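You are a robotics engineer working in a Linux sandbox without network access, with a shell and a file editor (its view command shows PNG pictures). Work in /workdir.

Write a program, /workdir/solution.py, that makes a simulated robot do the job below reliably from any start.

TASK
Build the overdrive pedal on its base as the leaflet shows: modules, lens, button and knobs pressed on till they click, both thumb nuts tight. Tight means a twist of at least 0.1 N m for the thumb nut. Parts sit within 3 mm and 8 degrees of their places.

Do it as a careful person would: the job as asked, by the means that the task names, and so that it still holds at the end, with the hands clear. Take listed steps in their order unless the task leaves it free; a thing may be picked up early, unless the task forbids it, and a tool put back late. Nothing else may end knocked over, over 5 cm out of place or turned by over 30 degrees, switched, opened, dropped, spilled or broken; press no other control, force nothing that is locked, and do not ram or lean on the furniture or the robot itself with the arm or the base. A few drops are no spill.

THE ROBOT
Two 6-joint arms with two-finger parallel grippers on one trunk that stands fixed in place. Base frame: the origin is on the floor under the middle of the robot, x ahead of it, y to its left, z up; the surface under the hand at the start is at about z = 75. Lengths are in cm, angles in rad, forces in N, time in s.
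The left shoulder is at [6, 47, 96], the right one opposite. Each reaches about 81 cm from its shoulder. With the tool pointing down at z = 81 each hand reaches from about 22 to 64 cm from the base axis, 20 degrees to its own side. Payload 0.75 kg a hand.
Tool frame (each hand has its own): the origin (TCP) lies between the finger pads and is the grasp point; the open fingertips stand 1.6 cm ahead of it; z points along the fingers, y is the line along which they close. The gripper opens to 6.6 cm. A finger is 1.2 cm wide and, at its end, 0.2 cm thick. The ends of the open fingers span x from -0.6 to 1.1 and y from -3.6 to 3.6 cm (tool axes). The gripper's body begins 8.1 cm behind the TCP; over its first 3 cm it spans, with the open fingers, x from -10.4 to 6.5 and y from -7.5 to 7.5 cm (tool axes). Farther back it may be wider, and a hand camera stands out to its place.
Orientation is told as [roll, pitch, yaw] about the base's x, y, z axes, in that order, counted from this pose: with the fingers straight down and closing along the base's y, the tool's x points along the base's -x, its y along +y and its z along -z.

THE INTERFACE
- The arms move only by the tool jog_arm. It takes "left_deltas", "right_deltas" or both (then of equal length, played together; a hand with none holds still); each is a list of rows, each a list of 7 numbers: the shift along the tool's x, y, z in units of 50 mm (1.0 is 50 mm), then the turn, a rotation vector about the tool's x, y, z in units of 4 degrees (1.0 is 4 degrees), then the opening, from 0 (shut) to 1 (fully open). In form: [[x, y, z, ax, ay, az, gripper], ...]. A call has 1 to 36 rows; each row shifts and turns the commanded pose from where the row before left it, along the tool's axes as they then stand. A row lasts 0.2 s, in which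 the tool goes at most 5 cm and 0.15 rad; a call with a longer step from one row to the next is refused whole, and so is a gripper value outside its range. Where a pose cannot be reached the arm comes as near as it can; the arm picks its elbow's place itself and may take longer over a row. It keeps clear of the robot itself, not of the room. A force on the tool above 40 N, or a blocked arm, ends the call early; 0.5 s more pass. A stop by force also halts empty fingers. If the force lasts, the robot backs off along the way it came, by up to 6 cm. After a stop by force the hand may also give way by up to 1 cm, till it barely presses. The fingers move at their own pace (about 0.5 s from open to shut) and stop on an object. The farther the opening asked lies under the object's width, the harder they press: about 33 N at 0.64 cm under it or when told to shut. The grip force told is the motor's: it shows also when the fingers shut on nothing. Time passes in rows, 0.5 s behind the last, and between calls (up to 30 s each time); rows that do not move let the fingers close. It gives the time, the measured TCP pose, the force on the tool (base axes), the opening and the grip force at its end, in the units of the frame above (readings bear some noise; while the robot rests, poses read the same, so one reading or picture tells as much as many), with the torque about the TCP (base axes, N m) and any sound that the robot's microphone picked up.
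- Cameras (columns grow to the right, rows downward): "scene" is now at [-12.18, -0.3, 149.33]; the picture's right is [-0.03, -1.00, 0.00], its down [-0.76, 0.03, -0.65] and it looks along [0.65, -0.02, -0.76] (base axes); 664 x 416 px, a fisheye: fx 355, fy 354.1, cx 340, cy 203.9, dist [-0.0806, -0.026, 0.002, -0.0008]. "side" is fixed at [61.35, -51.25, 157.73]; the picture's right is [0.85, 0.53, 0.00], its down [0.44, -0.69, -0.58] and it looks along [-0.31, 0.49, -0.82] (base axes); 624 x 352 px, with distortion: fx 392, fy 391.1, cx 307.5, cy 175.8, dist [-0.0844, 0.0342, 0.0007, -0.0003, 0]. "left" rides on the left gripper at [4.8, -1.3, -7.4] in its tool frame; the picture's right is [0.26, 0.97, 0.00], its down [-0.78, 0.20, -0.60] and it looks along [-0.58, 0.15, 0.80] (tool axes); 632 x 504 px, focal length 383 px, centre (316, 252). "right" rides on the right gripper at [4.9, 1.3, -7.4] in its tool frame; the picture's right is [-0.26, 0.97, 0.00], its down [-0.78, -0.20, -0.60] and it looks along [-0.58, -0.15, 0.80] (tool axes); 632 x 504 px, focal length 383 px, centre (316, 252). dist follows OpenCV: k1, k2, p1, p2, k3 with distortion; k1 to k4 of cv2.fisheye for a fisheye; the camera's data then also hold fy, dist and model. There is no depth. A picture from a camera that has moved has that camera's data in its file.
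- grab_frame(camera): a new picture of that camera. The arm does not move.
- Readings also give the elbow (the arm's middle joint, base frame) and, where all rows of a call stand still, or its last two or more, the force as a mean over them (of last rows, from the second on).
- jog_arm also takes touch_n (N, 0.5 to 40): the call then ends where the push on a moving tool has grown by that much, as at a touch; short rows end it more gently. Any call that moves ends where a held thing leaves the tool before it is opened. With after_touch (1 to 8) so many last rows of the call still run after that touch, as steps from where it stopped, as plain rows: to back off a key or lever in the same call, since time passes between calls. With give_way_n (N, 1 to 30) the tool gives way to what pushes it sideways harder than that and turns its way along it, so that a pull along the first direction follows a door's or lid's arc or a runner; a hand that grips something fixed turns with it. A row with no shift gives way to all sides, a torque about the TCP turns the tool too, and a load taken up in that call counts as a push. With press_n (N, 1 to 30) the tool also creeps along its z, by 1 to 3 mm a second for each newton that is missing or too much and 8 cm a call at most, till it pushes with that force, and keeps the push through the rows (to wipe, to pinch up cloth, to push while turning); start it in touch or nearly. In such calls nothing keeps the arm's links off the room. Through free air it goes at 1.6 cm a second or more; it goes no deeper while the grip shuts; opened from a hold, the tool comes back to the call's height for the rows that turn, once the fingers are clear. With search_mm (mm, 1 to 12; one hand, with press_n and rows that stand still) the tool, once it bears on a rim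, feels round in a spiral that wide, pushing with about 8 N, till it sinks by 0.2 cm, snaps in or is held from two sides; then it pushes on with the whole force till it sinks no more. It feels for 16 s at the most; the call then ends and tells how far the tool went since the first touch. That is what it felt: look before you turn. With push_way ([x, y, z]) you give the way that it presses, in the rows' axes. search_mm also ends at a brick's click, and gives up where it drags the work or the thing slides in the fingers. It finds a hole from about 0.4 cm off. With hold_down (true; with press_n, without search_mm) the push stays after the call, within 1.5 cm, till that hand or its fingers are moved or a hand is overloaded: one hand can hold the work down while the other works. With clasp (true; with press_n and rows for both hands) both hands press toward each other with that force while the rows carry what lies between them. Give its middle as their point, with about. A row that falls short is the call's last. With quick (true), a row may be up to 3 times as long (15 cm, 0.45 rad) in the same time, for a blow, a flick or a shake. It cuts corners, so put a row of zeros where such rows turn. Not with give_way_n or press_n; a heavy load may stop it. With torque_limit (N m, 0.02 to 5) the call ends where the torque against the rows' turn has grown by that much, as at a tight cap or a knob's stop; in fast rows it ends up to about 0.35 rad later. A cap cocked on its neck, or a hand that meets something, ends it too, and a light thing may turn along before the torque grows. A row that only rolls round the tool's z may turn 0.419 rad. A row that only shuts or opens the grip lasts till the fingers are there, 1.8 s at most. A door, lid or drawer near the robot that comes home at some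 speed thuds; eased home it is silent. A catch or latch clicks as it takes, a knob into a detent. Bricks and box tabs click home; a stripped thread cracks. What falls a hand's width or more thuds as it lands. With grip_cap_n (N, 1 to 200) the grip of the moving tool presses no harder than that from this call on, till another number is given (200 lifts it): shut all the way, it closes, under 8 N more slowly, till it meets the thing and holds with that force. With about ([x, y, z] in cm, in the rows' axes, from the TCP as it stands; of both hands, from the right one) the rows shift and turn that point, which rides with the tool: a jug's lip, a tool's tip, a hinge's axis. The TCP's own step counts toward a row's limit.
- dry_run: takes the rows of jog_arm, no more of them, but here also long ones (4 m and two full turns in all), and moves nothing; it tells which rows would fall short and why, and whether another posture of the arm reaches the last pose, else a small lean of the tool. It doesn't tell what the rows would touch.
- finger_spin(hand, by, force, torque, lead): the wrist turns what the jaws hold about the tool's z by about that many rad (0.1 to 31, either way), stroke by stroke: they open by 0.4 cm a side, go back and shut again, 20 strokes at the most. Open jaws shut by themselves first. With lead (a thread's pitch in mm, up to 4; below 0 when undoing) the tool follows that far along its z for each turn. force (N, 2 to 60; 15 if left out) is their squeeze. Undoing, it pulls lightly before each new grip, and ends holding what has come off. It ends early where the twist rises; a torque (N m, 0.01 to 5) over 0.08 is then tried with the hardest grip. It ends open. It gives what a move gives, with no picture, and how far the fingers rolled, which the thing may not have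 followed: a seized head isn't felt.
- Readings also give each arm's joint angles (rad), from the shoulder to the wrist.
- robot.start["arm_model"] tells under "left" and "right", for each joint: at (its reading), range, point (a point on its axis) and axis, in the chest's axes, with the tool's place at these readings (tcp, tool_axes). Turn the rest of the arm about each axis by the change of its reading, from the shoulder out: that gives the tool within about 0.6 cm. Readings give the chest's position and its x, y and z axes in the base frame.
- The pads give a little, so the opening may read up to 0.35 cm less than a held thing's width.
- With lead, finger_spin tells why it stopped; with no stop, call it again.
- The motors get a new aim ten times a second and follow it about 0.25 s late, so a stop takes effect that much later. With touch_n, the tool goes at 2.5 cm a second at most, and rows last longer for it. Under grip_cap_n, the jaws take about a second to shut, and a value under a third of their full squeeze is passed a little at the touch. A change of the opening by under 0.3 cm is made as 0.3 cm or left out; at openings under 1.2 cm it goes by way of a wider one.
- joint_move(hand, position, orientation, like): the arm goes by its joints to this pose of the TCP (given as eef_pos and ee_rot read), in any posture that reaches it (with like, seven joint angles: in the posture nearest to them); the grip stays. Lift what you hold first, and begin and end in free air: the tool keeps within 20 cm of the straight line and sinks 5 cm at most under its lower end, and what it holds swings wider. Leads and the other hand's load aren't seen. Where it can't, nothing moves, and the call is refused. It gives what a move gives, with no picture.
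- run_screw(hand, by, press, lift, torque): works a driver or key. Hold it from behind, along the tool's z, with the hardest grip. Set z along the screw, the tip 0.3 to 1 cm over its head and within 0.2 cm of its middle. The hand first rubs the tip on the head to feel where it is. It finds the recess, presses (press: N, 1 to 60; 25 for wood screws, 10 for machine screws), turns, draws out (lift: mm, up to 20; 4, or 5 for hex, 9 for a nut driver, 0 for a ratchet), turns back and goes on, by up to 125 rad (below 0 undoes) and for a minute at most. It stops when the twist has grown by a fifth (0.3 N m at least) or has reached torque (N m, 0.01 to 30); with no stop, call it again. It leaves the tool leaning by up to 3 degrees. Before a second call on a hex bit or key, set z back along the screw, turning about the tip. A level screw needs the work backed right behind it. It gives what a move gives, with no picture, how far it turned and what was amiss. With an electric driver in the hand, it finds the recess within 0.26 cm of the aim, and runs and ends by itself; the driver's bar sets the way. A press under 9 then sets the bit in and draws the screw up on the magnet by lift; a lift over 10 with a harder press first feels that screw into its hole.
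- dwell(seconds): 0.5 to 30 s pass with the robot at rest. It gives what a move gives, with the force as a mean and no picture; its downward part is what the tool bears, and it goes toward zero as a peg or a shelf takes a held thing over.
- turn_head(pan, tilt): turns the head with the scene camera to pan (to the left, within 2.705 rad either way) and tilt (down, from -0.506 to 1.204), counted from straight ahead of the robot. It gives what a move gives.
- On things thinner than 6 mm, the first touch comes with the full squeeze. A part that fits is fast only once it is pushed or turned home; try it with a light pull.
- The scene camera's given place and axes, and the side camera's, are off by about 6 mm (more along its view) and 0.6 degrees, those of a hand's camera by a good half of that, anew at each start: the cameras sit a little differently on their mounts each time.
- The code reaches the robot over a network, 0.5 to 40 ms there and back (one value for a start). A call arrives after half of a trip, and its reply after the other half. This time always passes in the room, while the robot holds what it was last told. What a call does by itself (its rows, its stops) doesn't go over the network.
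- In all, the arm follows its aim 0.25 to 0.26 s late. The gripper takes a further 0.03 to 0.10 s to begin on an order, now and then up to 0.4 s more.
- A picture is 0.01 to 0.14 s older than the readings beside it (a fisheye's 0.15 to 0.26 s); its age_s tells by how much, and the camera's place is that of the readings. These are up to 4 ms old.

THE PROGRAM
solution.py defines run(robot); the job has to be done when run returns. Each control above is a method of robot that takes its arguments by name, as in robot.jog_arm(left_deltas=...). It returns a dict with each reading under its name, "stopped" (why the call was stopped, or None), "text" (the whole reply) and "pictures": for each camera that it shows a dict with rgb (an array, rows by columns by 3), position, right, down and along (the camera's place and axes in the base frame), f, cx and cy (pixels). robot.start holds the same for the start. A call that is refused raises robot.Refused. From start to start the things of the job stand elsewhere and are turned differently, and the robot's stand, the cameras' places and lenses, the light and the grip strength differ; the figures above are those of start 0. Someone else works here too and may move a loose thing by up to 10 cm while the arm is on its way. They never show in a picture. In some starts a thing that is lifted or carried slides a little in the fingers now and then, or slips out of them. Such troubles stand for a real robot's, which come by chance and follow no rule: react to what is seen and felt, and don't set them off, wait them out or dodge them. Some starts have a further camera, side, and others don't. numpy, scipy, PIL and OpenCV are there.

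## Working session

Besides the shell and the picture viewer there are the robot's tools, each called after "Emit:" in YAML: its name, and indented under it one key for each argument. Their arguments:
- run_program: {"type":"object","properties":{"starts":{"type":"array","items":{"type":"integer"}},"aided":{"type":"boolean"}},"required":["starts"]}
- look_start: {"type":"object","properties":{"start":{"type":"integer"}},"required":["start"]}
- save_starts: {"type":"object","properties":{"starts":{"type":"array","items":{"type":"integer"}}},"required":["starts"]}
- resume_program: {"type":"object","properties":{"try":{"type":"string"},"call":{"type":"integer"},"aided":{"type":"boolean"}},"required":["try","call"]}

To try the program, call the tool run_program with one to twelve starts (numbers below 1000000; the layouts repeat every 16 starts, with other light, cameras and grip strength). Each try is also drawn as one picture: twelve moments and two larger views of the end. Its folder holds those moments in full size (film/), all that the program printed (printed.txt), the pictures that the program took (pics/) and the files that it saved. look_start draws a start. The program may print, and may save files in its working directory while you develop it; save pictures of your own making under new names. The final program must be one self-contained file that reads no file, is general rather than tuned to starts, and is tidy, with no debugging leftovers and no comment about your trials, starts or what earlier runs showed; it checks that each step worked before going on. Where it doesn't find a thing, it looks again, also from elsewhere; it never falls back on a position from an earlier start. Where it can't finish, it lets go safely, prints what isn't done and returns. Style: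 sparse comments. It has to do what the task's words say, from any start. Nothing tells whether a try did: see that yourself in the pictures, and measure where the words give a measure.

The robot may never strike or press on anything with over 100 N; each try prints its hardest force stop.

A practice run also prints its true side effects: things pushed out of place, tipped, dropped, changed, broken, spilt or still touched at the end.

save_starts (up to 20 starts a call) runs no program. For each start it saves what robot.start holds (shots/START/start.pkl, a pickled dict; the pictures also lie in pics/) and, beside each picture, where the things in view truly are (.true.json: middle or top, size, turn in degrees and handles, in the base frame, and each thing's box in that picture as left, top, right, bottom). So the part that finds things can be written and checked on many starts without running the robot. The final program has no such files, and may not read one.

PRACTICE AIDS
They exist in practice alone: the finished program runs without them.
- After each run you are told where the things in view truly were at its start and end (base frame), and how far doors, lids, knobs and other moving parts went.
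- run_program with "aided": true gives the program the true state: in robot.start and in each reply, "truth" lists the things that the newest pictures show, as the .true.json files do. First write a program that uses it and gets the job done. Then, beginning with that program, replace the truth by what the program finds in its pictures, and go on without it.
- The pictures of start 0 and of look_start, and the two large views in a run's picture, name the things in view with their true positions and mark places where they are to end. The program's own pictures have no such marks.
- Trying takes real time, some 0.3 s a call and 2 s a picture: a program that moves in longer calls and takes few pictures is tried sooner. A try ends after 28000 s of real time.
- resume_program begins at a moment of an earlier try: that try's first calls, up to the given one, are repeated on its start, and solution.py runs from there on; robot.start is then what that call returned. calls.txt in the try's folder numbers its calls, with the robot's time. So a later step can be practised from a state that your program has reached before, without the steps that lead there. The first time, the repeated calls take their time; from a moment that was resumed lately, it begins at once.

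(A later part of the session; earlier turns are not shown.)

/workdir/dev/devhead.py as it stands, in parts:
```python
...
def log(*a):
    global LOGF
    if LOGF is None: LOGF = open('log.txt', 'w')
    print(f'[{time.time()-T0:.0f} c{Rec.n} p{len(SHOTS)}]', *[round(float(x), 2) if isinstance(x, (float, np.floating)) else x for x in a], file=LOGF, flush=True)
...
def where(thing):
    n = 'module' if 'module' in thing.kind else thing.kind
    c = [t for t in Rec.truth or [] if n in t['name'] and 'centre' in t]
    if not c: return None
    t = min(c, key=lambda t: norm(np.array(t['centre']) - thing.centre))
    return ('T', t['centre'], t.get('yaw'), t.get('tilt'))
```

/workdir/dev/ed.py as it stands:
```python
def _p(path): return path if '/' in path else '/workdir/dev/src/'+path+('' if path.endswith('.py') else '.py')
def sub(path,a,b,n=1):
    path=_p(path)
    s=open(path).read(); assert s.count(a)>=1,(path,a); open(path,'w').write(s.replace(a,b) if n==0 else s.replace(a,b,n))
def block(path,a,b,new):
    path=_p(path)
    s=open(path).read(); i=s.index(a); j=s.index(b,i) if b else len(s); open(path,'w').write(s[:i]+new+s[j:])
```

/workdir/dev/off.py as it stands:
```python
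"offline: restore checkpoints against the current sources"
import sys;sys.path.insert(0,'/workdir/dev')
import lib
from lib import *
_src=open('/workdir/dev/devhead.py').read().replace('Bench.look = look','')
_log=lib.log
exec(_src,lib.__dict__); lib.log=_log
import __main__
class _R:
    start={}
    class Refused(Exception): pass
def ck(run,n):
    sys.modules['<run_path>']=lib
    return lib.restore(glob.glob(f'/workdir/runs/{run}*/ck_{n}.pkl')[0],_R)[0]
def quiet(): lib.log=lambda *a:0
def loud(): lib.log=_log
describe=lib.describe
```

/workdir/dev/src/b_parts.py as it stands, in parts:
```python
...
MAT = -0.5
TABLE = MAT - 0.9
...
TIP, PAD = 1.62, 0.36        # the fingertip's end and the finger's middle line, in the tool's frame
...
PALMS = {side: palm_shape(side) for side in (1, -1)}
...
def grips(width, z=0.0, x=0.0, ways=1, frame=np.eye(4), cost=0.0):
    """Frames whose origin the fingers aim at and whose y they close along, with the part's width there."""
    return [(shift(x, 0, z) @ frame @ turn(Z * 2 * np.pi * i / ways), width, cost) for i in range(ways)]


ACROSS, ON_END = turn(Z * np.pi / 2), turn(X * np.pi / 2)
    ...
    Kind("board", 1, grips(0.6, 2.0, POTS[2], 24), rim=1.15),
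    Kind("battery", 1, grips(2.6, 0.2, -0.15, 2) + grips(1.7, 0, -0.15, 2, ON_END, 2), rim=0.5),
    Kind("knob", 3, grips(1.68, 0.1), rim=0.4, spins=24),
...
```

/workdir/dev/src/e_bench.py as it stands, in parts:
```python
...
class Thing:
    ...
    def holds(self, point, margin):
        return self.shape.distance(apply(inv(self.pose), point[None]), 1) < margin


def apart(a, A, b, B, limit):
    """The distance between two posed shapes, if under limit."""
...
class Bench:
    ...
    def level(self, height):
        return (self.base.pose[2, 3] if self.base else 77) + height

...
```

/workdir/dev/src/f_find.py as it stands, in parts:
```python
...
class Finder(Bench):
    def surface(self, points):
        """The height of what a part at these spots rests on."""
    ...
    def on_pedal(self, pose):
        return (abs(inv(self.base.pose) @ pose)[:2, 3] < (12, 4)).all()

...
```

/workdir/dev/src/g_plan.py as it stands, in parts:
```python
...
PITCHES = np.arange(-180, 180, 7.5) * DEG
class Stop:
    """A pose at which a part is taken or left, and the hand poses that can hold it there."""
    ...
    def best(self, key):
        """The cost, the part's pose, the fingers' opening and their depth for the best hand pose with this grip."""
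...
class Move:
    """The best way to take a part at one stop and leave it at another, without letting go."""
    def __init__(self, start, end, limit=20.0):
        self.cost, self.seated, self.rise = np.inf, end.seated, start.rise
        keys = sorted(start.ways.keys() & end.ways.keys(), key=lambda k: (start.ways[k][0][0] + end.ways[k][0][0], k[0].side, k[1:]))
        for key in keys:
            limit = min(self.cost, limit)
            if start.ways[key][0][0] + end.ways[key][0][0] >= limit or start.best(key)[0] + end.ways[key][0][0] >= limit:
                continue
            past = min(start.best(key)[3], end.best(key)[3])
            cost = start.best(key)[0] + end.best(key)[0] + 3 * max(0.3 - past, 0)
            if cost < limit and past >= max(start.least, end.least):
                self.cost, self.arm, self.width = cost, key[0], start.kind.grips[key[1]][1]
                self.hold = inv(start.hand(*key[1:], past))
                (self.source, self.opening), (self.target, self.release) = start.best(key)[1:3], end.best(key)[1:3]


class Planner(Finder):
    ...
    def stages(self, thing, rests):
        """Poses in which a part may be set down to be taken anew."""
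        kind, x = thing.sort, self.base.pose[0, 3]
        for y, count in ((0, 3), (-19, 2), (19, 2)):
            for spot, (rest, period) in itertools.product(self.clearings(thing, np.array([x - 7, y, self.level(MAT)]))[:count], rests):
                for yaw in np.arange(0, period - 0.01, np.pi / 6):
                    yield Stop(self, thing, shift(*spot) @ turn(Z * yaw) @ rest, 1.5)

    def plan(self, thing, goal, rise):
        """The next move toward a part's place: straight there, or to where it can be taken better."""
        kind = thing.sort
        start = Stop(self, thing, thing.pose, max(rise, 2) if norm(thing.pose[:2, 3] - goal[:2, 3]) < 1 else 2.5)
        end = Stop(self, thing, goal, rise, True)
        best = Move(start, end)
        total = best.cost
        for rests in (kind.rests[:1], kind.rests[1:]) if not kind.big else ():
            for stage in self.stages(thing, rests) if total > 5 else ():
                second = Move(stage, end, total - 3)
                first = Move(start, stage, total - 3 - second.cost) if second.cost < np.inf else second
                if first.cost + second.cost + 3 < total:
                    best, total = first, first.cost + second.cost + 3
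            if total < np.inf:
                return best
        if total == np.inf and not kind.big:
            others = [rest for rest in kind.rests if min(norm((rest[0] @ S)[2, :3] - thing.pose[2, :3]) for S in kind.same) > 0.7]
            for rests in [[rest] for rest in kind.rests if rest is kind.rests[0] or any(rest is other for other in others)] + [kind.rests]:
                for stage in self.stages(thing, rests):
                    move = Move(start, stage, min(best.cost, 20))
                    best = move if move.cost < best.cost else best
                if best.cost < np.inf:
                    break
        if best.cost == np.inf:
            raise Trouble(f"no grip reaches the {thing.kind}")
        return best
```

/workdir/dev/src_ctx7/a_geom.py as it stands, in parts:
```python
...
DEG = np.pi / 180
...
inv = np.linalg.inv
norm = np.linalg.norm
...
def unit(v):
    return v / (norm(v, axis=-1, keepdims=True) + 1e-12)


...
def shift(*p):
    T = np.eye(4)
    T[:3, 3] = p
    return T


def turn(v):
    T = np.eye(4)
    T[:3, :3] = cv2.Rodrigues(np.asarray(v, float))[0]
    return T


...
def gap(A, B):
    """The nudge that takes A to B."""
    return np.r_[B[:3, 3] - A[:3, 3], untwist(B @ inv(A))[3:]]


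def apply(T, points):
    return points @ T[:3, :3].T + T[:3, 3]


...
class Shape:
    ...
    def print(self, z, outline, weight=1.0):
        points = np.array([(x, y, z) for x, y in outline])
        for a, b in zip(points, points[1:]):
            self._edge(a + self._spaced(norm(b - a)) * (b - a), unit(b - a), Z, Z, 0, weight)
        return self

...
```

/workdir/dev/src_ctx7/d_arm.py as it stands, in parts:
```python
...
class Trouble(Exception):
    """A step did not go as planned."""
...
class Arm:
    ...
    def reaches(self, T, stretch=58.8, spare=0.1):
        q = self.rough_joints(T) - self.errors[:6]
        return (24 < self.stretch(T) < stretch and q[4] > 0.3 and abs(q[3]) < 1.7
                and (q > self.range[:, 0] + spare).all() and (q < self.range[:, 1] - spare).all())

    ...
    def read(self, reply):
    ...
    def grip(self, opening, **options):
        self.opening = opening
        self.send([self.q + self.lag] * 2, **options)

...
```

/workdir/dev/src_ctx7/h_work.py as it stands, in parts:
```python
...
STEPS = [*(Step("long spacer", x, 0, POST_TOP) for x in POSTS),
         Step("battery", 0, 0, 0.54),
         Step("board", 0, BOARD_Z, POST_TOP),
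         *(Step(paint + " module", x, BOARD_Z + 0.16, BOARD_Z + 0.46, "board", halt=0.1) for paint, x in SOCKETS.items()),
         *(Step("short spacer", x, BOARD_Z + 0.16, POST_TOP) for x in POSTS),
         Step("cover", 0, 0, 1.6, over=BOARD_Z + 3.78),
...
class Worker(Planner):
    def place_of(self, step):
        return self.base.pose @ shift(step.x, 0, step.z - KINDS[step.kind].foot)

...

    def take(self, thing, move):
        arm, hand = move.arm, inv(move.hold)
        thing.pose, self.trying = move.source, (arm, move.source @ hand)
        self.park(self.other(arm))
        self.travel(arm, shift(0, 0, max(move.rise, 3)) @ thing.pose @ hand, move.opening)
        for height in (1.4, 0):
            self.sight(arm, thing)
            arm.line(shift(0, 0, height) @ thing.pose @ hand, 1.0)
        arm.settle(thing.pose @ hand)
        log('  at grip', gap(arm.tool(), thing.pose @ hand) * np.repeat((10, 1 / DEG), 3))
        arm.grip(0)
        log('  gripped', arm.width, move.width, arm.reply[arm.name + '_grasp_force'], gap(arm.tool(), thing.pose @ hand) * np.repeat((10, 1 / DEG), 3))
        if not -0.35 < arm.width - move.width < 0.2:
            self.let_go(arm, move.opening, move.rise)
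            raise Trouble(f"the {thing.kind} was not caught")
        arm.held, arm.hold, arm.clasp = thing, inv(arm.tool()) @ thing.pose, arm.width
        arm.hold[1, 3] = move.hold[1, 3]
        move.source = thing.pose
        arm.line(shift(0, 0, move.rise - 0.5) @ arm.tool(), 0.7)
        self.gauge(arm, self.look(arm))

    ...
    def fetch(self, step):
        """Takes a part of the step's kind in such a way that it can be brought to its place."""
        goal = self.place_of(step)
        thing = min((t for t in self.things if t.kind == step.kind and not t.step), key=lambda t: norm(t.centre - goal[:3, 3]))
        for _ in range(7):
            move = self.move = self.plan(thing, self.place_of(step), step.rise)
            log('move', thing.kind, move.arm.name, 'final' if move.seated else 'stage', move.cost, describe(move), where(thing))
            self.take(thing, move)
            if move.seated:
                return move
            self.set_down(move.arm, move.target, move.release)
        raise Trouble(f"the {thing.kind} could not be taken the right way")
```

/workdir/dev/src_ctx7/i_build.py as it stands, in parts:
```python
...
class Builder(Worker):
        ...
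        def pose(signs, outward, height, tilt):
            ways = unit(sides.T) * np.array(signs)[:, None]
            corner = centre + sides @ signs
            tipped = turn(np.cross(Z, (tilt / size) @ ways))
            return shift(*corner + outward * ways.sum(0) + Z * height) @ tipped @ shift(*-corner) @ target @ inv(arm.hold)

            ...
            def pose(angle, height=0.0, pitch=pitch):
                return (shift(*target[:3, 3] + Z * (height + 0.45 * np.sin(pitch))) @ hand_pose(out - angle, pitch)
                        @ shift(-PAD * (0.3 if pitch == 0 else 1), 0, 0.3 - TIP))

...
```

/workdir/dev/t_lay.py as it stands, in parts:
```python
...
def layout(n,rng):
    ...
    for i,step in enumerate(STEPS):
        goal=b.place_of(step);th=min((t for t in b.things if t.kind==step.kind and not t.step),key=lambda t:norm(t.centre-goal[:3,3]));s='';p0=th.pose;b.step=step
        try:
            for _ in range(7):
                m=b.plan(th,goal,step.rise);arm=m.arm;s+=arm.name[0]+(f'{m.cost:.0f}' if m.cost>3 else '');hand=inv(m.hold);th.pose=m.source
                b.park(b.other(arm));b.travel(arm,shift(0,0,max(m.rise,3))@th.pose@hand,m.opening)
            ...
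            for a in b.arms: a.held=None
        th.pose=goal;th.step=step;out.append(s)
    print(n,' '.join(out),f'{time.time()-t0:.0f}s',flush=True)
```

```bash
cd /workdir/dev && cat > /tmp/t4.py <<'EOF'
import sys;n=int(sys.argv[3]);si=int(sys.argv[4]);sys.argv=sys.argv[:3]
exec(open('/workdir/dev/t_lay.py').read())
b=layout(n,np.random.default_rng(seed*100+n))
step=STEPS[si];goal=b.place_of(step)
for st in STEPS[:si]:
    th=min((t for t in b.things if t.kind==st.kind and not t.step),key=lambda t:norm(t.centre-b.place_of(st)[:3,3]));th.pose=b.place_of(st);th.step=st
th=min((t for t in b.things if t.kind==step.kind and not t.step),key=lambda t:norm(t.centre-goal[:3,3]))
print(th.pose.round(2),[(t.kind,(t.centre-th.centre).round(1)) for t in b.things if norm(t.centre-th.centre)<8])
start=Stop(b,th,th.pose,2.5);end=Stop(b,th,goal,step.rise,True)
for nm,s in (('start',start),('end',end)):
    print(nm,s.floor,' '.join(f'{k[0].name[0]}{k[1]}:{PITCHES[k[2]]/DEG:.0f}={s.best(k)[0]:.1f}' for k in s.ways if s.best(k)[0]<1e9), len(s.ways))
EOF
python /tmp/t4.py 0 0 3 2; grep -l battery /workdir/shots/3/pics/*.true.json
```

```text
[[  0.64  -0.77   0.    39.9 ]
 [  0.77   0.64   0.   -28.9 ]
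 [  0.     0.     1.    76.75]
 [  0.     0.     0.     1.  ]] [('battery', array([0., 0., 0.])), ('yellow module', array([ 2.5, -1.6, -0.1])), ('blue module', array([ 5.1,  4.7, -0.1]))]
start 76.12  30
end 76.9 r0:-45=5.9 r0:-38=4.4 r0:-30=3.1 r0:-22=2.2 r0:-15=1.5 r0:-7=1.1 l0:7=0.3 l0:15=0.6 l0:22=1.3 l0:30=2.3 l1:-45=5.9 l1:-38=4.4 l1:-30=3.1 l1:-22=2.2 l1:-15=1.5 l1:-7=1.1 r1:7=0.5 r1:15=0.6 r1:22=1.3 r1:30=2.3 28
/workdir/shots/3/pics/000_left.true.json
/workdir/shots/3/pics/000_right.true.json
/workdir/shots/3/pics/000_scene.true.json
/workdir/shots/3/pics/000_side.true.json
```

```bash
cd /workdir/dev && python - <<'EOF'
from ed import *
block('g_plan','    def plan(self, thing, goal, rise):',None,'''    def aside(self, start, choices):
        """The best move to a clear spot, with the first of these lists of rests that allows one."""
        best = None
        for rests in choices:
            for stage in self.stages(start.thing, rests):
                move = Move(start, stage, best.cost if best else 20)
                best = move if move.cost < np.inf else best
            if best:
                return best
        return None

    def plan(self, thing, goal, rise):
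        """The next move toward a part's place: straight there, to where it can be taken better, or of what is in its way."""
        kind = thing.sort
        start = Stop(self, thing, thing.pose, max(rise, 2) if norm(thing.pose[:2, 3] - goal[:2, 3]) < 1 else 2.5)
        end = Stop(self, thing, goal, rise, True)
        best = Move(start, end)
        total = best.cost
        for rests in (kind.rests[:1], kind.rests[1:]) if not kind.big else ():
            for stage in self.stages(thing, rests) if total > 5 else ():
                second = Move(stage, end, total - 3)
                first = Move(start, stage, total - 3 - second.cost) if second.cost < np.inf else second
                if first.cost + second.cost + 3 < total:
                    best, total = first, first.cost + second.cost + 3
            if total < np.inf:
                break
        if total < np.inf:
            return best
        turned = [[rest] for rest in kind.rests[1:] if min(norm((rest[0] @ S)[2, :3] - thing.pose[2, :3]) for S in kind.same) > 0.7]
        best = self.aside(start, [kind.rests[:1], *turned, kind.rests[1:]])
        loose = [(apart(t.shape, t.pose, thing.shape, thing.pose, 6), t) for t in self.things
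                 if t.sort and t is not thing and t.pose is not None and not t.step]
        for distance, other in sorted(loose, key=lambda pair: pair[0]):
            if best is None and distance < 6:
                best = self.aside(Stop(self, other, other.pose, 2.5), [other.sort.rests[:1], other.sort.rests[1:]])
        if best is None:
            raise Trouble(f"no grip reaches the {thing.kind}")
        return best
''')
sub('g_plan','self.cost, self.seated, self.rise = np.inf, end.seated, start.rise','self.cost, self.thing, self.seated, self.rise = np.inf, start.thing, end.seated, start.rise')
sub('h_work','def take(self, thing, move):\n        arm, hand = move.arm, inv(move.hold)','def take(self, move):\n        arm, thing, hand = move.arm, move.thing, inv(move.hold)')
sub('h_work','self.take(thing, move)','self.take(move)')
sub('h_work',"log('move', thing.kind,","log('move', move.thing.kind,")
sub('h_work',"describe(move), where(thing))","describe(move), where(move.thing))")
sub('b_parts','grips(2.6, 0.2, -0.15, 2) + grips(1.7, 0, -0.15, 2, ON_END, 2)','''sum((grips(2.6, 0.2, x - 0.15, 2, cost=2 * abs(x)) for x in (0, -1.2, 1.2)), [])
         + grips(1.7, 0, -0.15, 2, ON_END, 2)''')
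s=open('t_lay.py').read()
s=s.replace("m=b.plan(th,goal,step.rise);arm=m.arm;","m=b.plan(th0,goal,step.rise);arm=m.arm;th=m.thing;s+='*'*(th is not th0);").replace("s='';p0=th.pose;","s='';p0=th.pose;th0=th;").replace("        th.pose=goal;th.step=step;out","        th=th0;th.pose=goal;th.step=step;out")
open('t_lay.py','w').write(s)
EOF
grep -n "def clearings" -A18 src/g_plan.py | head -5; (python t_lay.py 1 0.5 0 1 2 3 4 5 6 7 > /tmp/o1 2>&1 &  python t_lay.py 1 0.5 8 9 10 11 12 13 14 15 > /tmp/o2 2>&1; wait); cat /tmp/o1 /tmp/o2
```

```text
92:    def clearings(self, thing, near):
93-        """Spots on the mat with free room round them, those next to a point first."""
94-        kind, spots = thing.sort, []
95-        low, high = self.mat.shape.low[0] + kind.shape.radius + 0.8, self.mat.shape.high[0] - kind.shape.radius - 0.8
96-        others = [t for t in self.things if t is not thing and t is not self.mat and t.pose is not None]
Still running in the background as job /tmp/bash_jobs.1000/c482778c7236 (pid 7566).
```

```bash
cd /workdir && W=200 dev/L 036_start28 | grep -v "locate" | sed -n '/CHECKPOINT 2 /,/CHECKPOINT 3 /p' | cut -d' ' -f3- | cut -c1-170; echo; W=200 dev/L 036_start20 | grep -v "locate" | sed -n '/CHECKPOINT 0 /,/CHECKPOINT 1 /p' | cut -d' ' -f3- | cut -c1-150; cat /tmp/o1 /tmp/o2
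```

```text
p75] CHECKPOINT 2 call 176
p75] move battery right stage 0.14 (43.8,-21.3) yaw 15 pitch 0 st 45.6 -> (41.3,-6.3) yaw 120 pitch 0 st 53.9 w 2.6 open 3.8 hold [ 0.51 -0. 1.17] ('T', [43.5, -21.3, 76.
p76] sight battery 0.96 [ 1.92 0.17 -0.19 0.45 0.1 -0.11] 0.15
p77] sight battery 0.93 [ 0.28 0.59 -0.03 -0.01 0.09 -0.67] 0.15
p77] at grip [ 0.23 -0.1 0.01 -0.12 -0.12 -0.13]
p77] gripped 2.5 2.6 33.0 [ 0.12 0.46 -0.15 0.08 -0.13 -0.04]
p78] gauge battery 0.67 252.88 [ 1.08 -0.07 -0.26 0.04 2.36 -0.62] width 2.5
p79] gauge battery 0.72 236.48 [-0.13 -0.04 0.05 -0.11 -0.51 0.11] width 2.5
p79] set down [-0.59 0.05 -0.64 0.12 0.13 0.01]
p79] move battery left final 1.57 (41.5,-6.5) yaw -60 pitch 23 st 56.6 -> (47.5,10.1) yaw -90 pitch 23 st 50.8 w 2.6 open 3.8 hold [0.3 0. 1.47] ('T', [41.8, -6.7, 76.7],
p80] sight battery 0.15 [-4.77 -4.38 -0.05 0.09 0.03 -2.61] 0.05
p80] TROUBLE the battery went missing 
p85] move battery left stage 1.49 (43.4,-10.5) yaw -63 pitch 37 st 56.7 -> (44.3,39.5) yaw 30 pitch 38 st 31.0 w 2.6 open 3.8 hold [0.36 0. 1.22] ('T', [43.9, -10.8, 76.7
p86] sight battery 0.85 [ 0.01 0.3 -0.17 0.16 0.09 -0.08] 0.15
p87] sight battery 0.84 [ 0.24 -0.43 -0.09 0.01 0.03 0.42] 0.15
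p87] at grip [-1.04 0.94 0.42 -0. 0.05 -0.13]
p87] gripped 2.5 2.6 33.1 [-0.94 0.82 0.72 -0.03 0.03 -0.13]
p88] gauge battery 0.78 200.61 [ 0.62 0.25 -0.26 -0.1 0.03 0.26] width 2.5
p89] gauge battery 0.8 201.69 [ 0.05 0.01 -0.07 0.11 -0.17 0.03] width 2.5
p89] set down [ 2.26 2.49 -1.65 0.77 -0.24 -0.1 ]
p89] move battery left final 0.06 (44.7,39.6) yaw 30 pitch 0 st 39.4 -> (47.5,9.6) yaw -90 pitch 0 st 55.9 w 2.6 open 3.8 hold [0.21 0. 1.27] ('T', [44.4, 39.7, 76.7], 31
p90] sight battery 0.89 [-0.4 0.79 0.01 -0.05 0.22 0.26] 0.15
p91] sight battery 0.85 [-0.35 -0.47 0.02 -0.02 -0.18 0.03] 0.15
p91] at grip [ 1.18 1.12 0.75 -0.01 -0.17 0.24]
p91] gripped 2.5 2.6 32.6 [ 1.2 1.29 0.8 0.06 -0.14 0.13]
p92] gauge battery 0.78 215.75 [-0.94 0.32 0.02 0.12 0.14 -0.1 ] width 2.5
p92] watcher at [41.52 -3.39 86.55] 65.0 35.0 1.93
p94] near [-0.66 2.03 14.51 1.83 0.57 0.14] ('T', [47.7, 10.2, 78.7], -90.0, 1)
p98] above [ 1.05 2.54 -3.06 0.66 0.26 -0. ] ('T', [47.9, 10.2, 78.2], -90.0, 8) (-1, -1)
p98] dip [ 0.23 1.91 -0.01] [-0.6 1. 4.4]
p100] TUCK [-0.73 1.31 -4.45 0.41 0.01 0.03] ('T', [47.7, 10.1, 77.3], -90.0, 1) [-3.4 3.2 -0.3]
p102] down [-0.67 1.37 1.06 0.63 0. 0.07] ('T', [47.7, 10.1, 77.3], -90.0, 1) [-3.4 3.2 -0.3]
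p104] verify 0.75 1.91 [-0.19 0.55 -0.86 -1.92 -0.2 0.45] [0.05, 0.05] ('T', [47.7, 10.1, 77.2], -90.0, 0)
p104] DONE battery ('T', [47.7, 10.1, 77.2], -90.0, 0)
p104] CHECKPOINT 3 call 264

p45] CHECKPOINT 0 call 98
p45] move long spacer left final 1.02 (59.5,18.7) yaw -1 pitch 15 st 55.9 -> (47.9,13.9) yaw -45 pitch 15 st 48.3 w 1.2 open 2.4 hold [0.36 0. 1. ] ('
p46] sight long spacer 0.99 [-1.64 1.39 -0. 0.19 -0.12 0. ] 0.15
p47] sight long spacer 0.99 [ 0.72 -0.49 -0.01 0.01 -0.06 -0. ] 0.15
p47] at grip [ 0.43 0.15 1.26 -0.01 -0.1 0.03]
p47] gripped 1.1 1.2 33.2 [ 0.38 0.13 1.07 0.02 -0.05 -0.11]
p48] gauge long spacer 0.77 51.1 [ 0.41 0.14 0.04 0.24 -0.17 -0.06] width 1.1
p48] watcher at [45.34 -0.65 91.69] 80.0 35.0 0.05
p50] near [-0.06 -0.19 67.06 -0.2 -0.57 -0.09] ('T', [47.7, 14.5, 84.0], -43.0, 0)
p54] PECK [0. 0.] [0. 0. 0.] [ 0.66 -0.44 -0.07 -0.03 -0.38 0.16] ('T', [47.8, 14.4, 82.5], -43.0, 0) [-2.1 1.4 5.9]
p56] PECK [0. 0.] [-0.6 0.4 0. ] [-0.85 0.66 -2.48 0. -0.31 -0.1 ] ('T', [47.7, 14.5, 82.3], -43.0, 0) [0.2 0.1 0.8]
p56] lower 0.04 [ 0.56 -0. 44.85 -0.25 -0.44 -0.11] [-2.3 1.9 0.8]
p56] lower 0.04 [-0.38 0.3 38.1 -0.03 -0.03 0.17] [-2.9 0.7 0.3]
p56] lower 0.04 [ 0.63 -0.5 37.24 -0.26 -0.37 0.19] [-3.8 3.4 10.8]
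p56] lower 0.16 [-0.47 0.39 31.4 -0.13 -0.24 0.02] [ 0.8 -0.3 0.1]
p56] lower 0.16 [-0.66 0.56 26.53 -0.08 -0.2 0.04] [-0.3 -0.6 1.5]
p56] lower 0.16 [-0.58 0.61 20.88 0. -0.13 0.01] [-0.1 0.1 1.4]
p56] lower 0.16 [-0.19 -0.11 14.38 -0.15 -0.26 0.02] [-0.2 -0.5 1.1]
p56] lower 0.16 [-0.5 0.33 8.2 -0.17 -0.21 0.01] [-1.6 -0.1 0.6]
p56] lower 0.16 [-0.49 0.58 2.02 -0.12 -0.21 0.05] [-0.6 0. 1. ]
p56] lower 0.16 [-0.23 0.46 0.94 -0.16 -0.26 0.06] [-0.1 -0.1 0.5]
p58] down [-0.27 0.53 0.59 -0.19 -0.28 0.09] ('T', [47.7, 14.5, 77.4], -43.0, 0) [-0.1 -0.1 0.5]
p60] verify 0.95 0.86 [-0.2 0.68 0.46 0.06 -0.28 0. ] [0.05, 0.05] ('T', [47.7, 14.6, 77.3], -43.0, 0)
p60] DONE long spacer ('T', [47.7, 14.6, 77.3], -43.0, 0)
p60] CHECKPOINT 1 call 143
0 l l r l rl r3 r l l l rl~0/2.5 r~0/2.5 r r r4 r r 30s
1 l rrr r r r r r l l4 l r~0/2.5 r~0/2.5 r r rll r r 35s
2 l lr r r4 rl r r l lr l r4~0/2.5 rrrrrrr LOOP~0/2.5 r r r rll r 126s
3 l l r r r r r l lr l r~0/2.5 r~0/2.5 r r r r rrr 34s
4 l l4 r7 l rl rll r3 l l4 l rl~0/2.5 r~15/1.2 r r rl r4 rll 51s
5 l l r r r r r l lrr l r~0/2.5 r~0/2.5 r r r r r 34s
6 l l rl4 l rl rl rl l lll l rl~0/2.5 r~35/1.1 r rl rl rrl r4 58s
7 ll l rl l l rl l l l l l~0/2.5 r~0/2.5 rrrrrrr LOOP l l l l 118s
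8 l l rr r r r rr l l4 l r~0/2.5 r~0/2.5 r r r rll r 40s
9 l l rl l rl rl rl l l l rl~0/2.5 rrrrrrr LOOP~0/2.5 r3 rl l l rl 129s
10 l l r r r r r l l4 l r~0/2.5 r~0/2.5 r r r r r 23s
11 l l r r r rll r4r l r l r~0/2.5 rrrrrrr LOOP~0/2.5 r r r r rrr 147s
12 l l rrrrrrr LOOP l r3l rl rl l l9 l rl~0/2.5 r~35/1.1 r rl rl rl r4 132s
```

```bash
cd /workdir/dev && sleep 100; cat /tmp/o2 | tail -3; cat > /tmp/t5.py <<'EOF'
import sys;n=int(sys.argv[3]);si=int(sys.argv[4]);sys.argv=sys.argv[:3]
exec(open('/workdir/dev/t_lay.py').read())
b=layout(n,np.random.default_rng(seed*100+n))
step=STEPS[si];goal=b.place_of(step)
for st in STEPS[:si]:
    th=min((t for t in b.things if t.kind==st.kind and not t.step),key=lambda t:norm(t.centre-b.place_of(st)[:3,3]));th.pose=b.place_of(st);th.step=st
th=min((t for t in b.things if t.kind==step.kind and not t.step),key=lambda t:norm(t.centre-goal[:3,3]))
print(th.kind,[r[0][2,:3].round(1) for r in th.sort.rests],th.pose[2,:3].round(1))
for _ in range(4):
    t0=time.time();m=b.plan(th,goal,step.rise);m.thing.pose=m.target;print(m.thing.kind,round(m.cost,1),describe(m),m.target[2,:3].round(1),round(time.time()-t0))
    if m.seated: break
EOF
python /tmp/t5.py 1 .5 2 11 & python /tmp/t5.py 1 .5 12 2;wait;python /tmp/t5.py 1 .5 7 12
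```

```text
12 l l rrrrrrr LOOP l r3l rl rl l l9 l rl~0/2.5 r~35/1.1 r rl rl rl r4 132s
13 l ll rl l r4l rl r4 l l l rl~0/2.5 r~15/1.3 rrrrrrr LOOP r l4 rrl r 136s
14 lll l rr r r r r l l5 l l~0/2.5 r~0/2.5 r r r rll rrr 54s
nut [array([0., 0., 1.]), array([-1.,  0.,  0.]), array([ 0.,  0., -1.])] [ 0.  0. -1.]
nut 0.2 (41.2,-20.9) yaw 33 pitch 0 st 43.8 -> (41.3,-22.7) yaw 30 pitch 0 st 42.9 w 1.67 open 2.9 hold [0.36 0.   1.19] [ 0. -0. -1.] 18
nut 0.2 (41.3,-22.7) yaw 30 pitch 0 st 42.9 -> (41.3,-22.7) yaw 30 pitch 0 st 42.9 w 1.67 open 2.9 hold [0.36 0.   1.19] [ 0. -0. -1.] 14
nut 0.2 (41.3,-22.7) yaw 30 pitch 0 st 42.9 -> (41.3,-22.7) yaw 30 pitch 0 st 42.9 w 1.67 open 2.9 hold [0.36 0.   1.19] [ 0. -0. -1.] 14
nut 0.2 (41.3,-22.7) yaw 30 pitch 0 st 42.9 -> (41.3,-22.7) yaw 30 pitch 0 st 42.9 w 1.67 open 2.9 hold [0.36 0.   1.19] [ 0. -0. -1.] 14
battery [array([0., 0., 1.]), array([-1.,  0.,  0.]), array([0., 1., 0.]), array([ 0.,  0., -1.]), array([ 0., -1.,  0.]), array([1., 0., 0.])] [0. 0. 1.]
battery 0.0 (40.4,-13.4) yaw 18 pitch 0 st 48.1 -> (43.0,-24.5) yaw 30 pitch 0 st 43.4 w 2.6 open 3.8 hold [0.21 0.   1.17] [0. 0. 1.] 19
battery 0.0 (43.0,-24.5) yaw 30 pitch 0 st 43.4 -> (43.0,-24.5) yaw 30 pitch 0 st 43.4 w 2.6 open 3.8 hold [0.21 0.   1.17] [0. 0. 1.] 14
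battery 0.0 (43.0,-24.5) yaw 30 pitch 0 st 43.4 -> (43.0,-24.5) yaw 30 pitch 0 st 43.4 w 2.6 open 3.8 hold [0.21 0.   1.17] [0. 0. 1.] 14
battery 0.0 (43.0,-24.5) yaw 30 pitch 0 st 43.4 -> (43.0,-24.5) yaw 30 pitch 0 st 43.4 w 2.6 open 3.8 hold [0.21 0.   1.17] [0. 0. 1.] 14
button [array([0., 0., 1.]), array([-1.,  0.,  0.]), array([ 0.,  0., -1.])] [-1.  0.  0.]
button 0.0 (50.9,-17.3) yaw 58 pitch 0 st 53.9 -> (35.4,-2.8) yaw 60 pitch 0 st 53.1 w 2.3 open 3.5 hold [0.36 0.   0.97] [1. 0. 0.] 14
button 0.0 (35.4,-2.8) yaw 60 pitch 0 st 53.1 -> (35.4,-2.8) yaw 60 pitch 0 st 53.1 w 2.3 open 3.5 hold [0.36 0.   0.97] [1. 0. 0.] 13
button 0.0 (35.4,-2.8) yaw 60 pitch 0 st 53.1 -> (35.4,-2.8) yaw 60 pitch 0 st 53.1 w 2.3 open 3.5 hold [0.36 0.   0.97] [1. 0. 0.] 13
button 0.0 (35.4,-2.8) yaw 60 pitch 0 st 53.1 -> (35.4,-2.8) yaw 60 pitch 0 st 53.1 w 2.3 open 3.5 hold [0.36 0.   0.97] [1. 0. 0.] 11
```

```bash
cd /workdir/dev && cat > src/g_plan.py <<'EOF'


# ---------------------------------------------------------------- choosing grips

PITCHES = np.arange(-180, 180, 7.5) * DEG


class Stop:
    """A pose at which a part is taken or left, and the grips (arm, place on the part, pitch) that can hold it there."""

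    def __init__(self, bench, thing, pose, rise, seated=False, toll=0.0):
        self.bench, self.thing, self.pose, self.rise, self.seated, self.toll = bench, thing, pose, rise, seated, toll
        kind = self.kind = thing.sort
        floor = apply(pose, np.vstack(kind.shape.corners))[:, 2].min() + (kind.rim if kind.big or bench.on_pedal(pose) else 0.22)
        self.ways, self.depths, self.known = {}, {}, {}
        variants = pose @ np.array(kind.same)
        for (g, (_, _, extra)), p in itertools.product(enumerate(kind.grips), range(len(PITCHES))):
            T = variants @ self.hand(g, p, 0)
            fit = (abs(T[:, 2, 1]) < 0.2) & (T[:, 2, 2] < -0.54)
            if not fit.any():
                continue
            tips = apply(T[fit.argmax()], np.array([[PAD - 0.5, 0, TIP], [PAD + 0.5, 0, TIP]]))
            most = min(0.65, (tips[:, 2].min() - floor) / -T[fit.argmax(), 2, 2])
            least = max(0.1 - 0.45 / (abs(np.tan(PITCHES[p])) + 1e-6), -0.2) if kind.round else -0.2
            for arm in bench.arms if most >= least else ():
                wrist = T[:, :3, 3] - arm.reach * T[:, :3, 2] - arm.shoulder
                stretch = np.maximum(norm(wrist, axis=1), norm(wrist + Z * rise, axis=1))
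                facing = -(unit(T[:, :2, 0]) * unit(wrist[:, :2])).sum(1)
                cost = ((np.arccos(np.clip(-T[:, 2, 2], -1, 1)) / ((20 if seated else 45) * DEG)) ** 2 + extra * (0.5 + seated)
                        + 0.3 * (1 - facing) ** 2 + 0.3 * np.maximum(stretch - 57, 0) ** 2 + 2 * max(0.3 - most, 0))
                good = np.flatnonzero(fit & (stretch < 58.9))
                if len(good):
                    self.ways[arm, g, p] = [(cost[i], variants[i]) for i in good[np.argsort(cost[good])]]
                    self.depths[arm, g, p] = most, least

    def hand(self, g, p, depth):
        """The tool's pose in the part's frame, with the fingertips this far past the grip's middle."""
        return self.kind.grips[g][0] @ turn(Y * (np.pi - PITCHES[p])) @ shift(-PAD, 0, depth - TIP)

    def best(self, grip):
        """The cost, the part's pose, the fingers' opening and their depth for the best hand pose with this grip."""
        if grip not in self.known:
            most, least = self.depths[grip]
            self.known[grip] = self.search(grip, most, 0) or self.search(grip, least, 3) or (np.inf,)
        return self.known[grip]

    def search(self, grip, depth, toll):
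        arm, width, hand, found = grip[0], self.kind.grips[grip[1]][1], self.hand(*grip[1:], depth), None
        if self.kind.big and apart(PALMS[arm.side], hand, self.kind.shape, np.eye(4), 1) < 0.5:
            return None
        skip = [self.thing] + [t for t in self.bench.things if t.kind == "low clutter" and (self.kind.big or t.holds(self.pose[:3, 3], 0))]
        for cost, pose in self.ways[grip]:
            T = pose @ hand
            cost += toll + 2 * sum(other is arm and norm(gap(P, T) * (1, 1, 1, 8, 8, 8)) < 3 for other, P in self.bench.failed)
            if found and cost >= found[0] or not all(arm.reaches(shift(0, 0, up) @ T, 59.2, 0.15) for up in (0, self.rise)):
                continue
            for spare, tight in [(0.3, 0)] if self.seated else [(0.6, 0), (0.3, 0.5)]:
                opening, room = min(width + 2 * spare, 6.6), 1.0
                for height in (0, 0.55, self.rise / 2 + 0.3, self.rise):
                    if room >= 0.1:
                        free = self.bench.room(arm, shift(0, 0, height) @ T, opening, skip=skip, limit=room)
                        room = room if height == 0 and free >= 0.1 else free
                total = cost + tight + 4 * max(0.7 - room, 0) ** 2
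                if room >= 0.1 and not (found and found[0] <= total):
                    found = total, pose, opening, depth
                if room > 0.4:
                    break
        return found


class Move:
    """Taking a part at one stop and leaving it at another."""

    def __init__(self, start, end, grip, cost):
        self.thing, self.arm, self.width = start.thing, grip[0], start.kind.grips[grip[1]][1]
        self.cost, self.seated, self.rise = cost, end.seated, start.rise
        _, self.source, self.opening, first = start.best(grip)
        _, self.target, self.release, second = end.best(grip)
        self.hold = inv(start.hand(*grip[1:], min(first, second)))


def first_move(start, ends, stages=()):
    """The first move of the cheapest way to one of the ends, with changes of grip at the stages; or None."""
    stops = [start, *ends, *stages]
    keys = list({grip: None for stop in stops for grip in stop.ways})
    costs = np.array([[stop.ways[grip][0][0] if grip in stop.ways else np.inf for grip in keys] for stop in stops])
    tolls, rows = np.array([[stop.toll] for stop in stops]), np.arange(len(stops))[:, None]
    while keys:
        # leave[n][s, k]: the least cost still to come when grip k leaves the part at stop s, with up to n more moves
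        leave, take = [np.where((rows > 0) & (rows <= len(ends)), costs + tolls, np.inf)], []
        for _ in range(3 * bool(stages)):
            take.append(costs + leave[-1].min(0))
            leave.append(np.where(rows > len(ends), costs + tolls + take[-1].min(1, keepdims=True), leave[0]))
        take.append(costs + leave[-1].min(0))
        total, s, path = take[-1][0].min(), 0, []
        if total > 40:
            break
        for n in reversed(range(len(take))):
            if not 0 < s <= len(ends):
                k = take[n][s].argmin()
                path += [(s, k), (s := leave[n][:, k].argmin(), k)]
        dearer = 0
        for s, k in path:
            if dearer < np.inf:
                cost = stops[s].best(keys[k])[0]
                dearer, costs[s, k] = dearer + cost - costs[s, k], cost
        if dearer < (0.3 if stages else 1e-6):
            return Move(start, stops[path[1][0]], keys[path[0][1]], total)
    return None


class Planner(Finder):
    def clearings(self, thing, near):
        """Spots with free room round them, level with a point; those next to it come first."""
        radius, spots = thing.shape.radius, []
        on_mat = near[2] > self.level(MAT - 0.1)
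        others = [t for t in self.things if t is not thing and t.pose is not None and not (on_mat and t is self.mat)]
        ring = (radius + 0.8) * np.array([X, Y, -X, -Y])
        for x, y in itertools.product(np.arange(-2.5, 12, 1.0), np.arange(-21, 21.1, 1.5)) if on_mat else itertools.product((-1, 1), range(-9, 10, 3)):
            p = near + (x, y, 0)
            if (abs(self.surface(p + ring) - p[2]) < 0.1).all():
                free = min(t.shape.distance(apply(inv(t.pose), p + [(0, 0, 0.2), (0, 0, 1.2)]), 7) for t in others) - radius
                if free > 1:
                    spots.append((np.hypot(x, y) + 3 * max(3 - free, 0), p))
        chosen = []
        for _, p in sorted(spots, key=lambda spot: spot[0]):
            if all(norm(p - other) > 4 for other in chosen):
                chosen.append(p)
        return chosen

    def stages(self, thing, rests):
        """Stops at which a part may be set down to be taken anew."""
        kind, stops = thing.sort, []
        for back, y, floor, count in ((7, 0, MAT, 3), (7, -19, MAT, 2), (7, 19, MAT, 2), (15, 0, TABLE, 2)):
            near = np.array([self.base.pose[0, 3] - back, y, self.level(floor)])
            for spot, (rest, period) in itertools.product(self.clearings(thing, near)[:count], rests):
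                toll = 3 + 1.5 * (floor == TABLE) + 2 * (kind.round and rest[2, 2] ** 2 < 0.5) + 0.15 * max(norm(spot - self.base.centre) - 18, 0)
                stops += [Stop(self, thing, shift(*spot) @ turn(Z * yaw) @ rest, 1.5, toll=toll) for yaw in np.arange(0, period - 0.01, np.pi / 6)]
        return stops

    def plan(self, thing, goal, rise):
        """The next move toward a part's place: straight there, to where it can be taken better, or of what is in its way."""
        start = Stop(self, thing, thing.pose, max(rise, 2) if norm(thing.pose[:2, 3] - goal[:2, 3]) < 1 else 2.5)
        ends, stages = [Stop(self, thing, goal, rise, True)], []
        move = first_move(start, ends)
        for rests, fair in ((thing.sort.rests[:1], 5), (thing.sort.rests[1:], 12)):
            if rests and not (move and move.cost < fair + 99 * thing.sort.big):
                stages += self.stages(thing, rests)
                move = first_move(start, ends, stages)
        near = [(apart(t.shape, t.pose, thing.shape, thing.pose, 6), t) for t in self.things
                if t.sort and t is not thing and t.pose is not None and not t.step]
        for distance, other in sorted(near, key=lambda pair: pair[0]):
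            if move is None and distance < 6:
                spots = [stop for stop in self.stages(other, other.sort.rests) if norm(stop.pose[:3, 3] - thing.centre) > 6 + thing.shape.radius]
                move = first_move(Stop(self, other, other.pose, 2.5), spots)
        if move is None:
            raise Trouble(f"no grip reaches the {thing.kind}")
        return move
EOF
python /tmp/t5.py 1 .5 2 11 & python /tmp/t5.py 1 .5 12 2;wait;python /tmp/t5.py 1 .5 7 12 & python /tmp/t5.py 0 0 3 2; wait
```

```text
battery [array([0., 0., 1.]), array([-1.,  0.,  0.]), array([0., 1., 0.]), array([ 0.,  0., -1.]), array([ 0., -1.,  0.]), array([1., 0., 0.])] [0. 0. 1.]
battery 4.9 (40.4,-13.4) yaw 18 pitch 0 st 48.1 -> (31.9,0.0) yaw -0 pitch 0 st 53.7 w 2.6 open 3.8 hold [0.21 0.   1.17] [0. 0. 1.] 2
battery 0.1 (31.9,0.0) yaw -0 pitch 0 st 53.7 -> (47.7,9.8) yaw -90 pitch 0 st 55.9 w 2.6 open 3.8 hold [0.21 0.   1.27] [0. 0. 1.] 0
nut [array([0., 0., 1.]), array([-1.,  0.,  0.]), array([ 0.,  0., -1.])] [ 0.  0. -1.]
nut 13.2 (40.8,-19.6) yaw 93 pitch -45 st 53.9 -> (39.8,13.8) yaw 60 pitch 45 st 55.5 w 1.67 open 2.9 hold [0.5  0.   1.65] [-1.  0.  0.] 2
nut 5.3 (40.9,15.7) yaw 60 pitch -45 st 46.3 -> (39.7,-4.2) yaw -30 pitch 45 st 49.2 w 1.67 open 2.9 hold [0.5  0.   1.38] [0. 0. 1.] 1
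nut 0.0 (40.5,-4.2) yaw 45 pitch 0 st 54.9 -> (47.9,-9.2) yaw 60 pitch 0 st 56.8 w 1.67 open 2.9 hold [0.36 0.   1.27] [0. 0. 1.] 0
button [array([0., 0., 1.]), array([-1.,  0.,  0.]), array([ 0.,  0., -1.])] [-1.  0.  0.]
button 6.0 (50.3,-18.4) yaw 58 pitch 45 st 40.5 -> (35.0,-2.3) yaw 150 pitch -45 st 54.6 w 2.3 open 3.5 hold [0.36 0.   1.58] [0. 0. 1.] 1
button 0.2 (36.3,-3.2) yaw -60 pitch 7 st 56.0 -> (42.8,8.5) yaw -45 pitch 7 st 51.2 w 2.3 open 3.5 hold [0.36 0.   1.3 ] [0. 0. 1.] 0
battery [array([0., 0., 1.]), array([-1.,  0.,  0.]), array([0., 1., 0.]), array([ 0.,  0., -1.]), array([ 0., -1.,  0.]), array([1., 0., 0.])] [0. 0. 1.]
battery 9.1 (39.1,-29.9) yaw 50 pitch 15 st 32.6 -> (25.6,-5.4) yaw -30 pitch 15 st 46.7 w 2.6 open 3.2 hold [-0.89  0.    1.51] [0. 0. 1.] 3
battery 0.4 (26.8,-6.0) yaw -30 pitch 7 st 55.0 -> (42.7,-0.1) yaw -90 pitch 7 st 57.7 w 2.6 open 3.8 hold [0.24 0.   1.35] [0. 0. 1.] 0
```

```bash
cd /workdir/dev && (python t_lay.py 0 0 0 1 2 3 4 5 6 7 > /tmp/o1 2>&1 &  python t_lay.py 0 0 8 9 10 11 12 13 14 15 > /tmp/o2 2>&1; wait); cat /tmp/o1 /tmp/o2; (python t_lay.py 1 0.7 0 1 2 3 4 5 6 7 > /tmp/o1 2>&1 &  python t_lay.py 1 0.7 8 9 10 11 12 13 14 15 > /tmp/o2 2>&1; wait); cat /tmp/o1 /tmp/o2
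```

```text
0 l l r l r3l r3 r l l l r3l~0/2.5 r~0/2.5 r r r4 r r 27s
1 l r r r r7l r7l r l l4 l r~0/2.5 r~0/2.5 r r r r r 25s
2 l l3r r r4 r4l r r l l3r l r4~0/2.5 r~0/2.5 r r r r r 22s
3 l l r9l r r10r6l r r l l3r l r~0/2.5 r~0/2.5 r r r r r 30s
4 l l5r r5l l r4l r4l r l l4 l r3l~0/2.5 r~15/1.2 r r r3l r4 r 29s
5 l l r r r3 r r l l15l5r l r~0/2.5 r~0/2.5 r r r r r 28s
6 l l r6l l r4l l4 r4l l9l l l r4l~0/2.5 r~35/1.1 r r4l r4l r3l r4 38s
7 l l r3l l r7l r4l r4l l l l l~0/2.5 r~0/2.5 r3 l l r13r6l l 39s
8 l l r r r6l r r l r l r~0/2.5 r~0/2.5 r r r r13r6l r 28s
9 l l r3l l r3l r4l r4l l l l l~0/2.5 r~0/2.5 r3 r3l l l l 35s
10 l r r r r4 r r l l4 l r~0/2.5 r~0/2.5 r r r r r 19s
11 l l r r r r r l r l r~0/2.5 r~0/2.5 r r r r13r6l r 22s
12 l l r5l l r5l r4l r4l l15l6l l l r3l~0/2.5 r~35/1.1 r r4l r3l r3l r4 35s
13 l l r5l l r3l r3l r4 l l l l4~0/2.5 r~15/1.3 r r l5 l r 30s
14 l l14l5r r r r r r7r l l4 l r~0/2.5 r~0/2.5 r r r r r 29s
15 l l r3l l r3l r4l l l l l l~0/2.5 r~0/2.5 r3 r3l l l4 r11l6l 38s
0 l l r l r3l r r l3 l l r3l~0/2.5 r~0/2.5 r r r4 r r 32s
1 l r11l6r r r r r r l l4 l r~0/2.5 r~0/2.5 r r r11r5l r r 31s
2 l3 l12r6r r r4 r4l r3 r l l3r l r4~0/2.5 r5r~0/2.5 r14r6 r r r r 37s
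3 l l r r r r r l l6r l r~0/2.5 r14r5r~0/2.5 r9 r r r r 31s
4 l l5r r5l l r4l r10l7l r l l4 l r3l~0/2.5 r~15/1.2 r r r3l r4 r12r6l 40s
5 l l r6r r r4 r r l l4 l r~0/2.5 r10r5r~0/2.5 r r r r r 29s
6 l l r5l l r6l r4l r4l l l l r3l~0/2.5 r~35/1.1 r r4l r5l r13l6l r4 34s
7 l6l l r5l l l4 r3l l l l l l~0/2.5 r~0/2.5 r6l l l l l 39s
8 l l4 r6r r r3 r r l l4 l r~0/2.5 r14r5r~0/2.5 r r r r13r6l r 33s
9 l l r3l l r3l r3l r3l l l l r3l~0/2.5 r14l5l~0/2.5 r3 r3l l l r3l 43s
10 l l4 r7r r r r7l r l l5r l r~0/2.5 r5r~0/2.5 r r r r r13r6r 38s
11 l l r r r r10r7l r7r l r l r~0/2.5 r13r5r~0/2.5 r r r r r11r6r 38s
12 l l r5l l r7l r4l r4l l l l r4l~0/2.5 r~35/1.1 r r4l r3l r3l r4 31s
13 l l r5l l l r7l r4 l l l l~0/2.5 r~15/1.3 r r l5 r4 r 28s
14 l l3 r6r r r r r l l4 l r~0/2.5 r~0/2.5 r r r r r 26s
15 l l r3l l l4 l r3l l l l r3l~0/2.5 r~0/2.5 r3 r3l l r3l l4 38s
```

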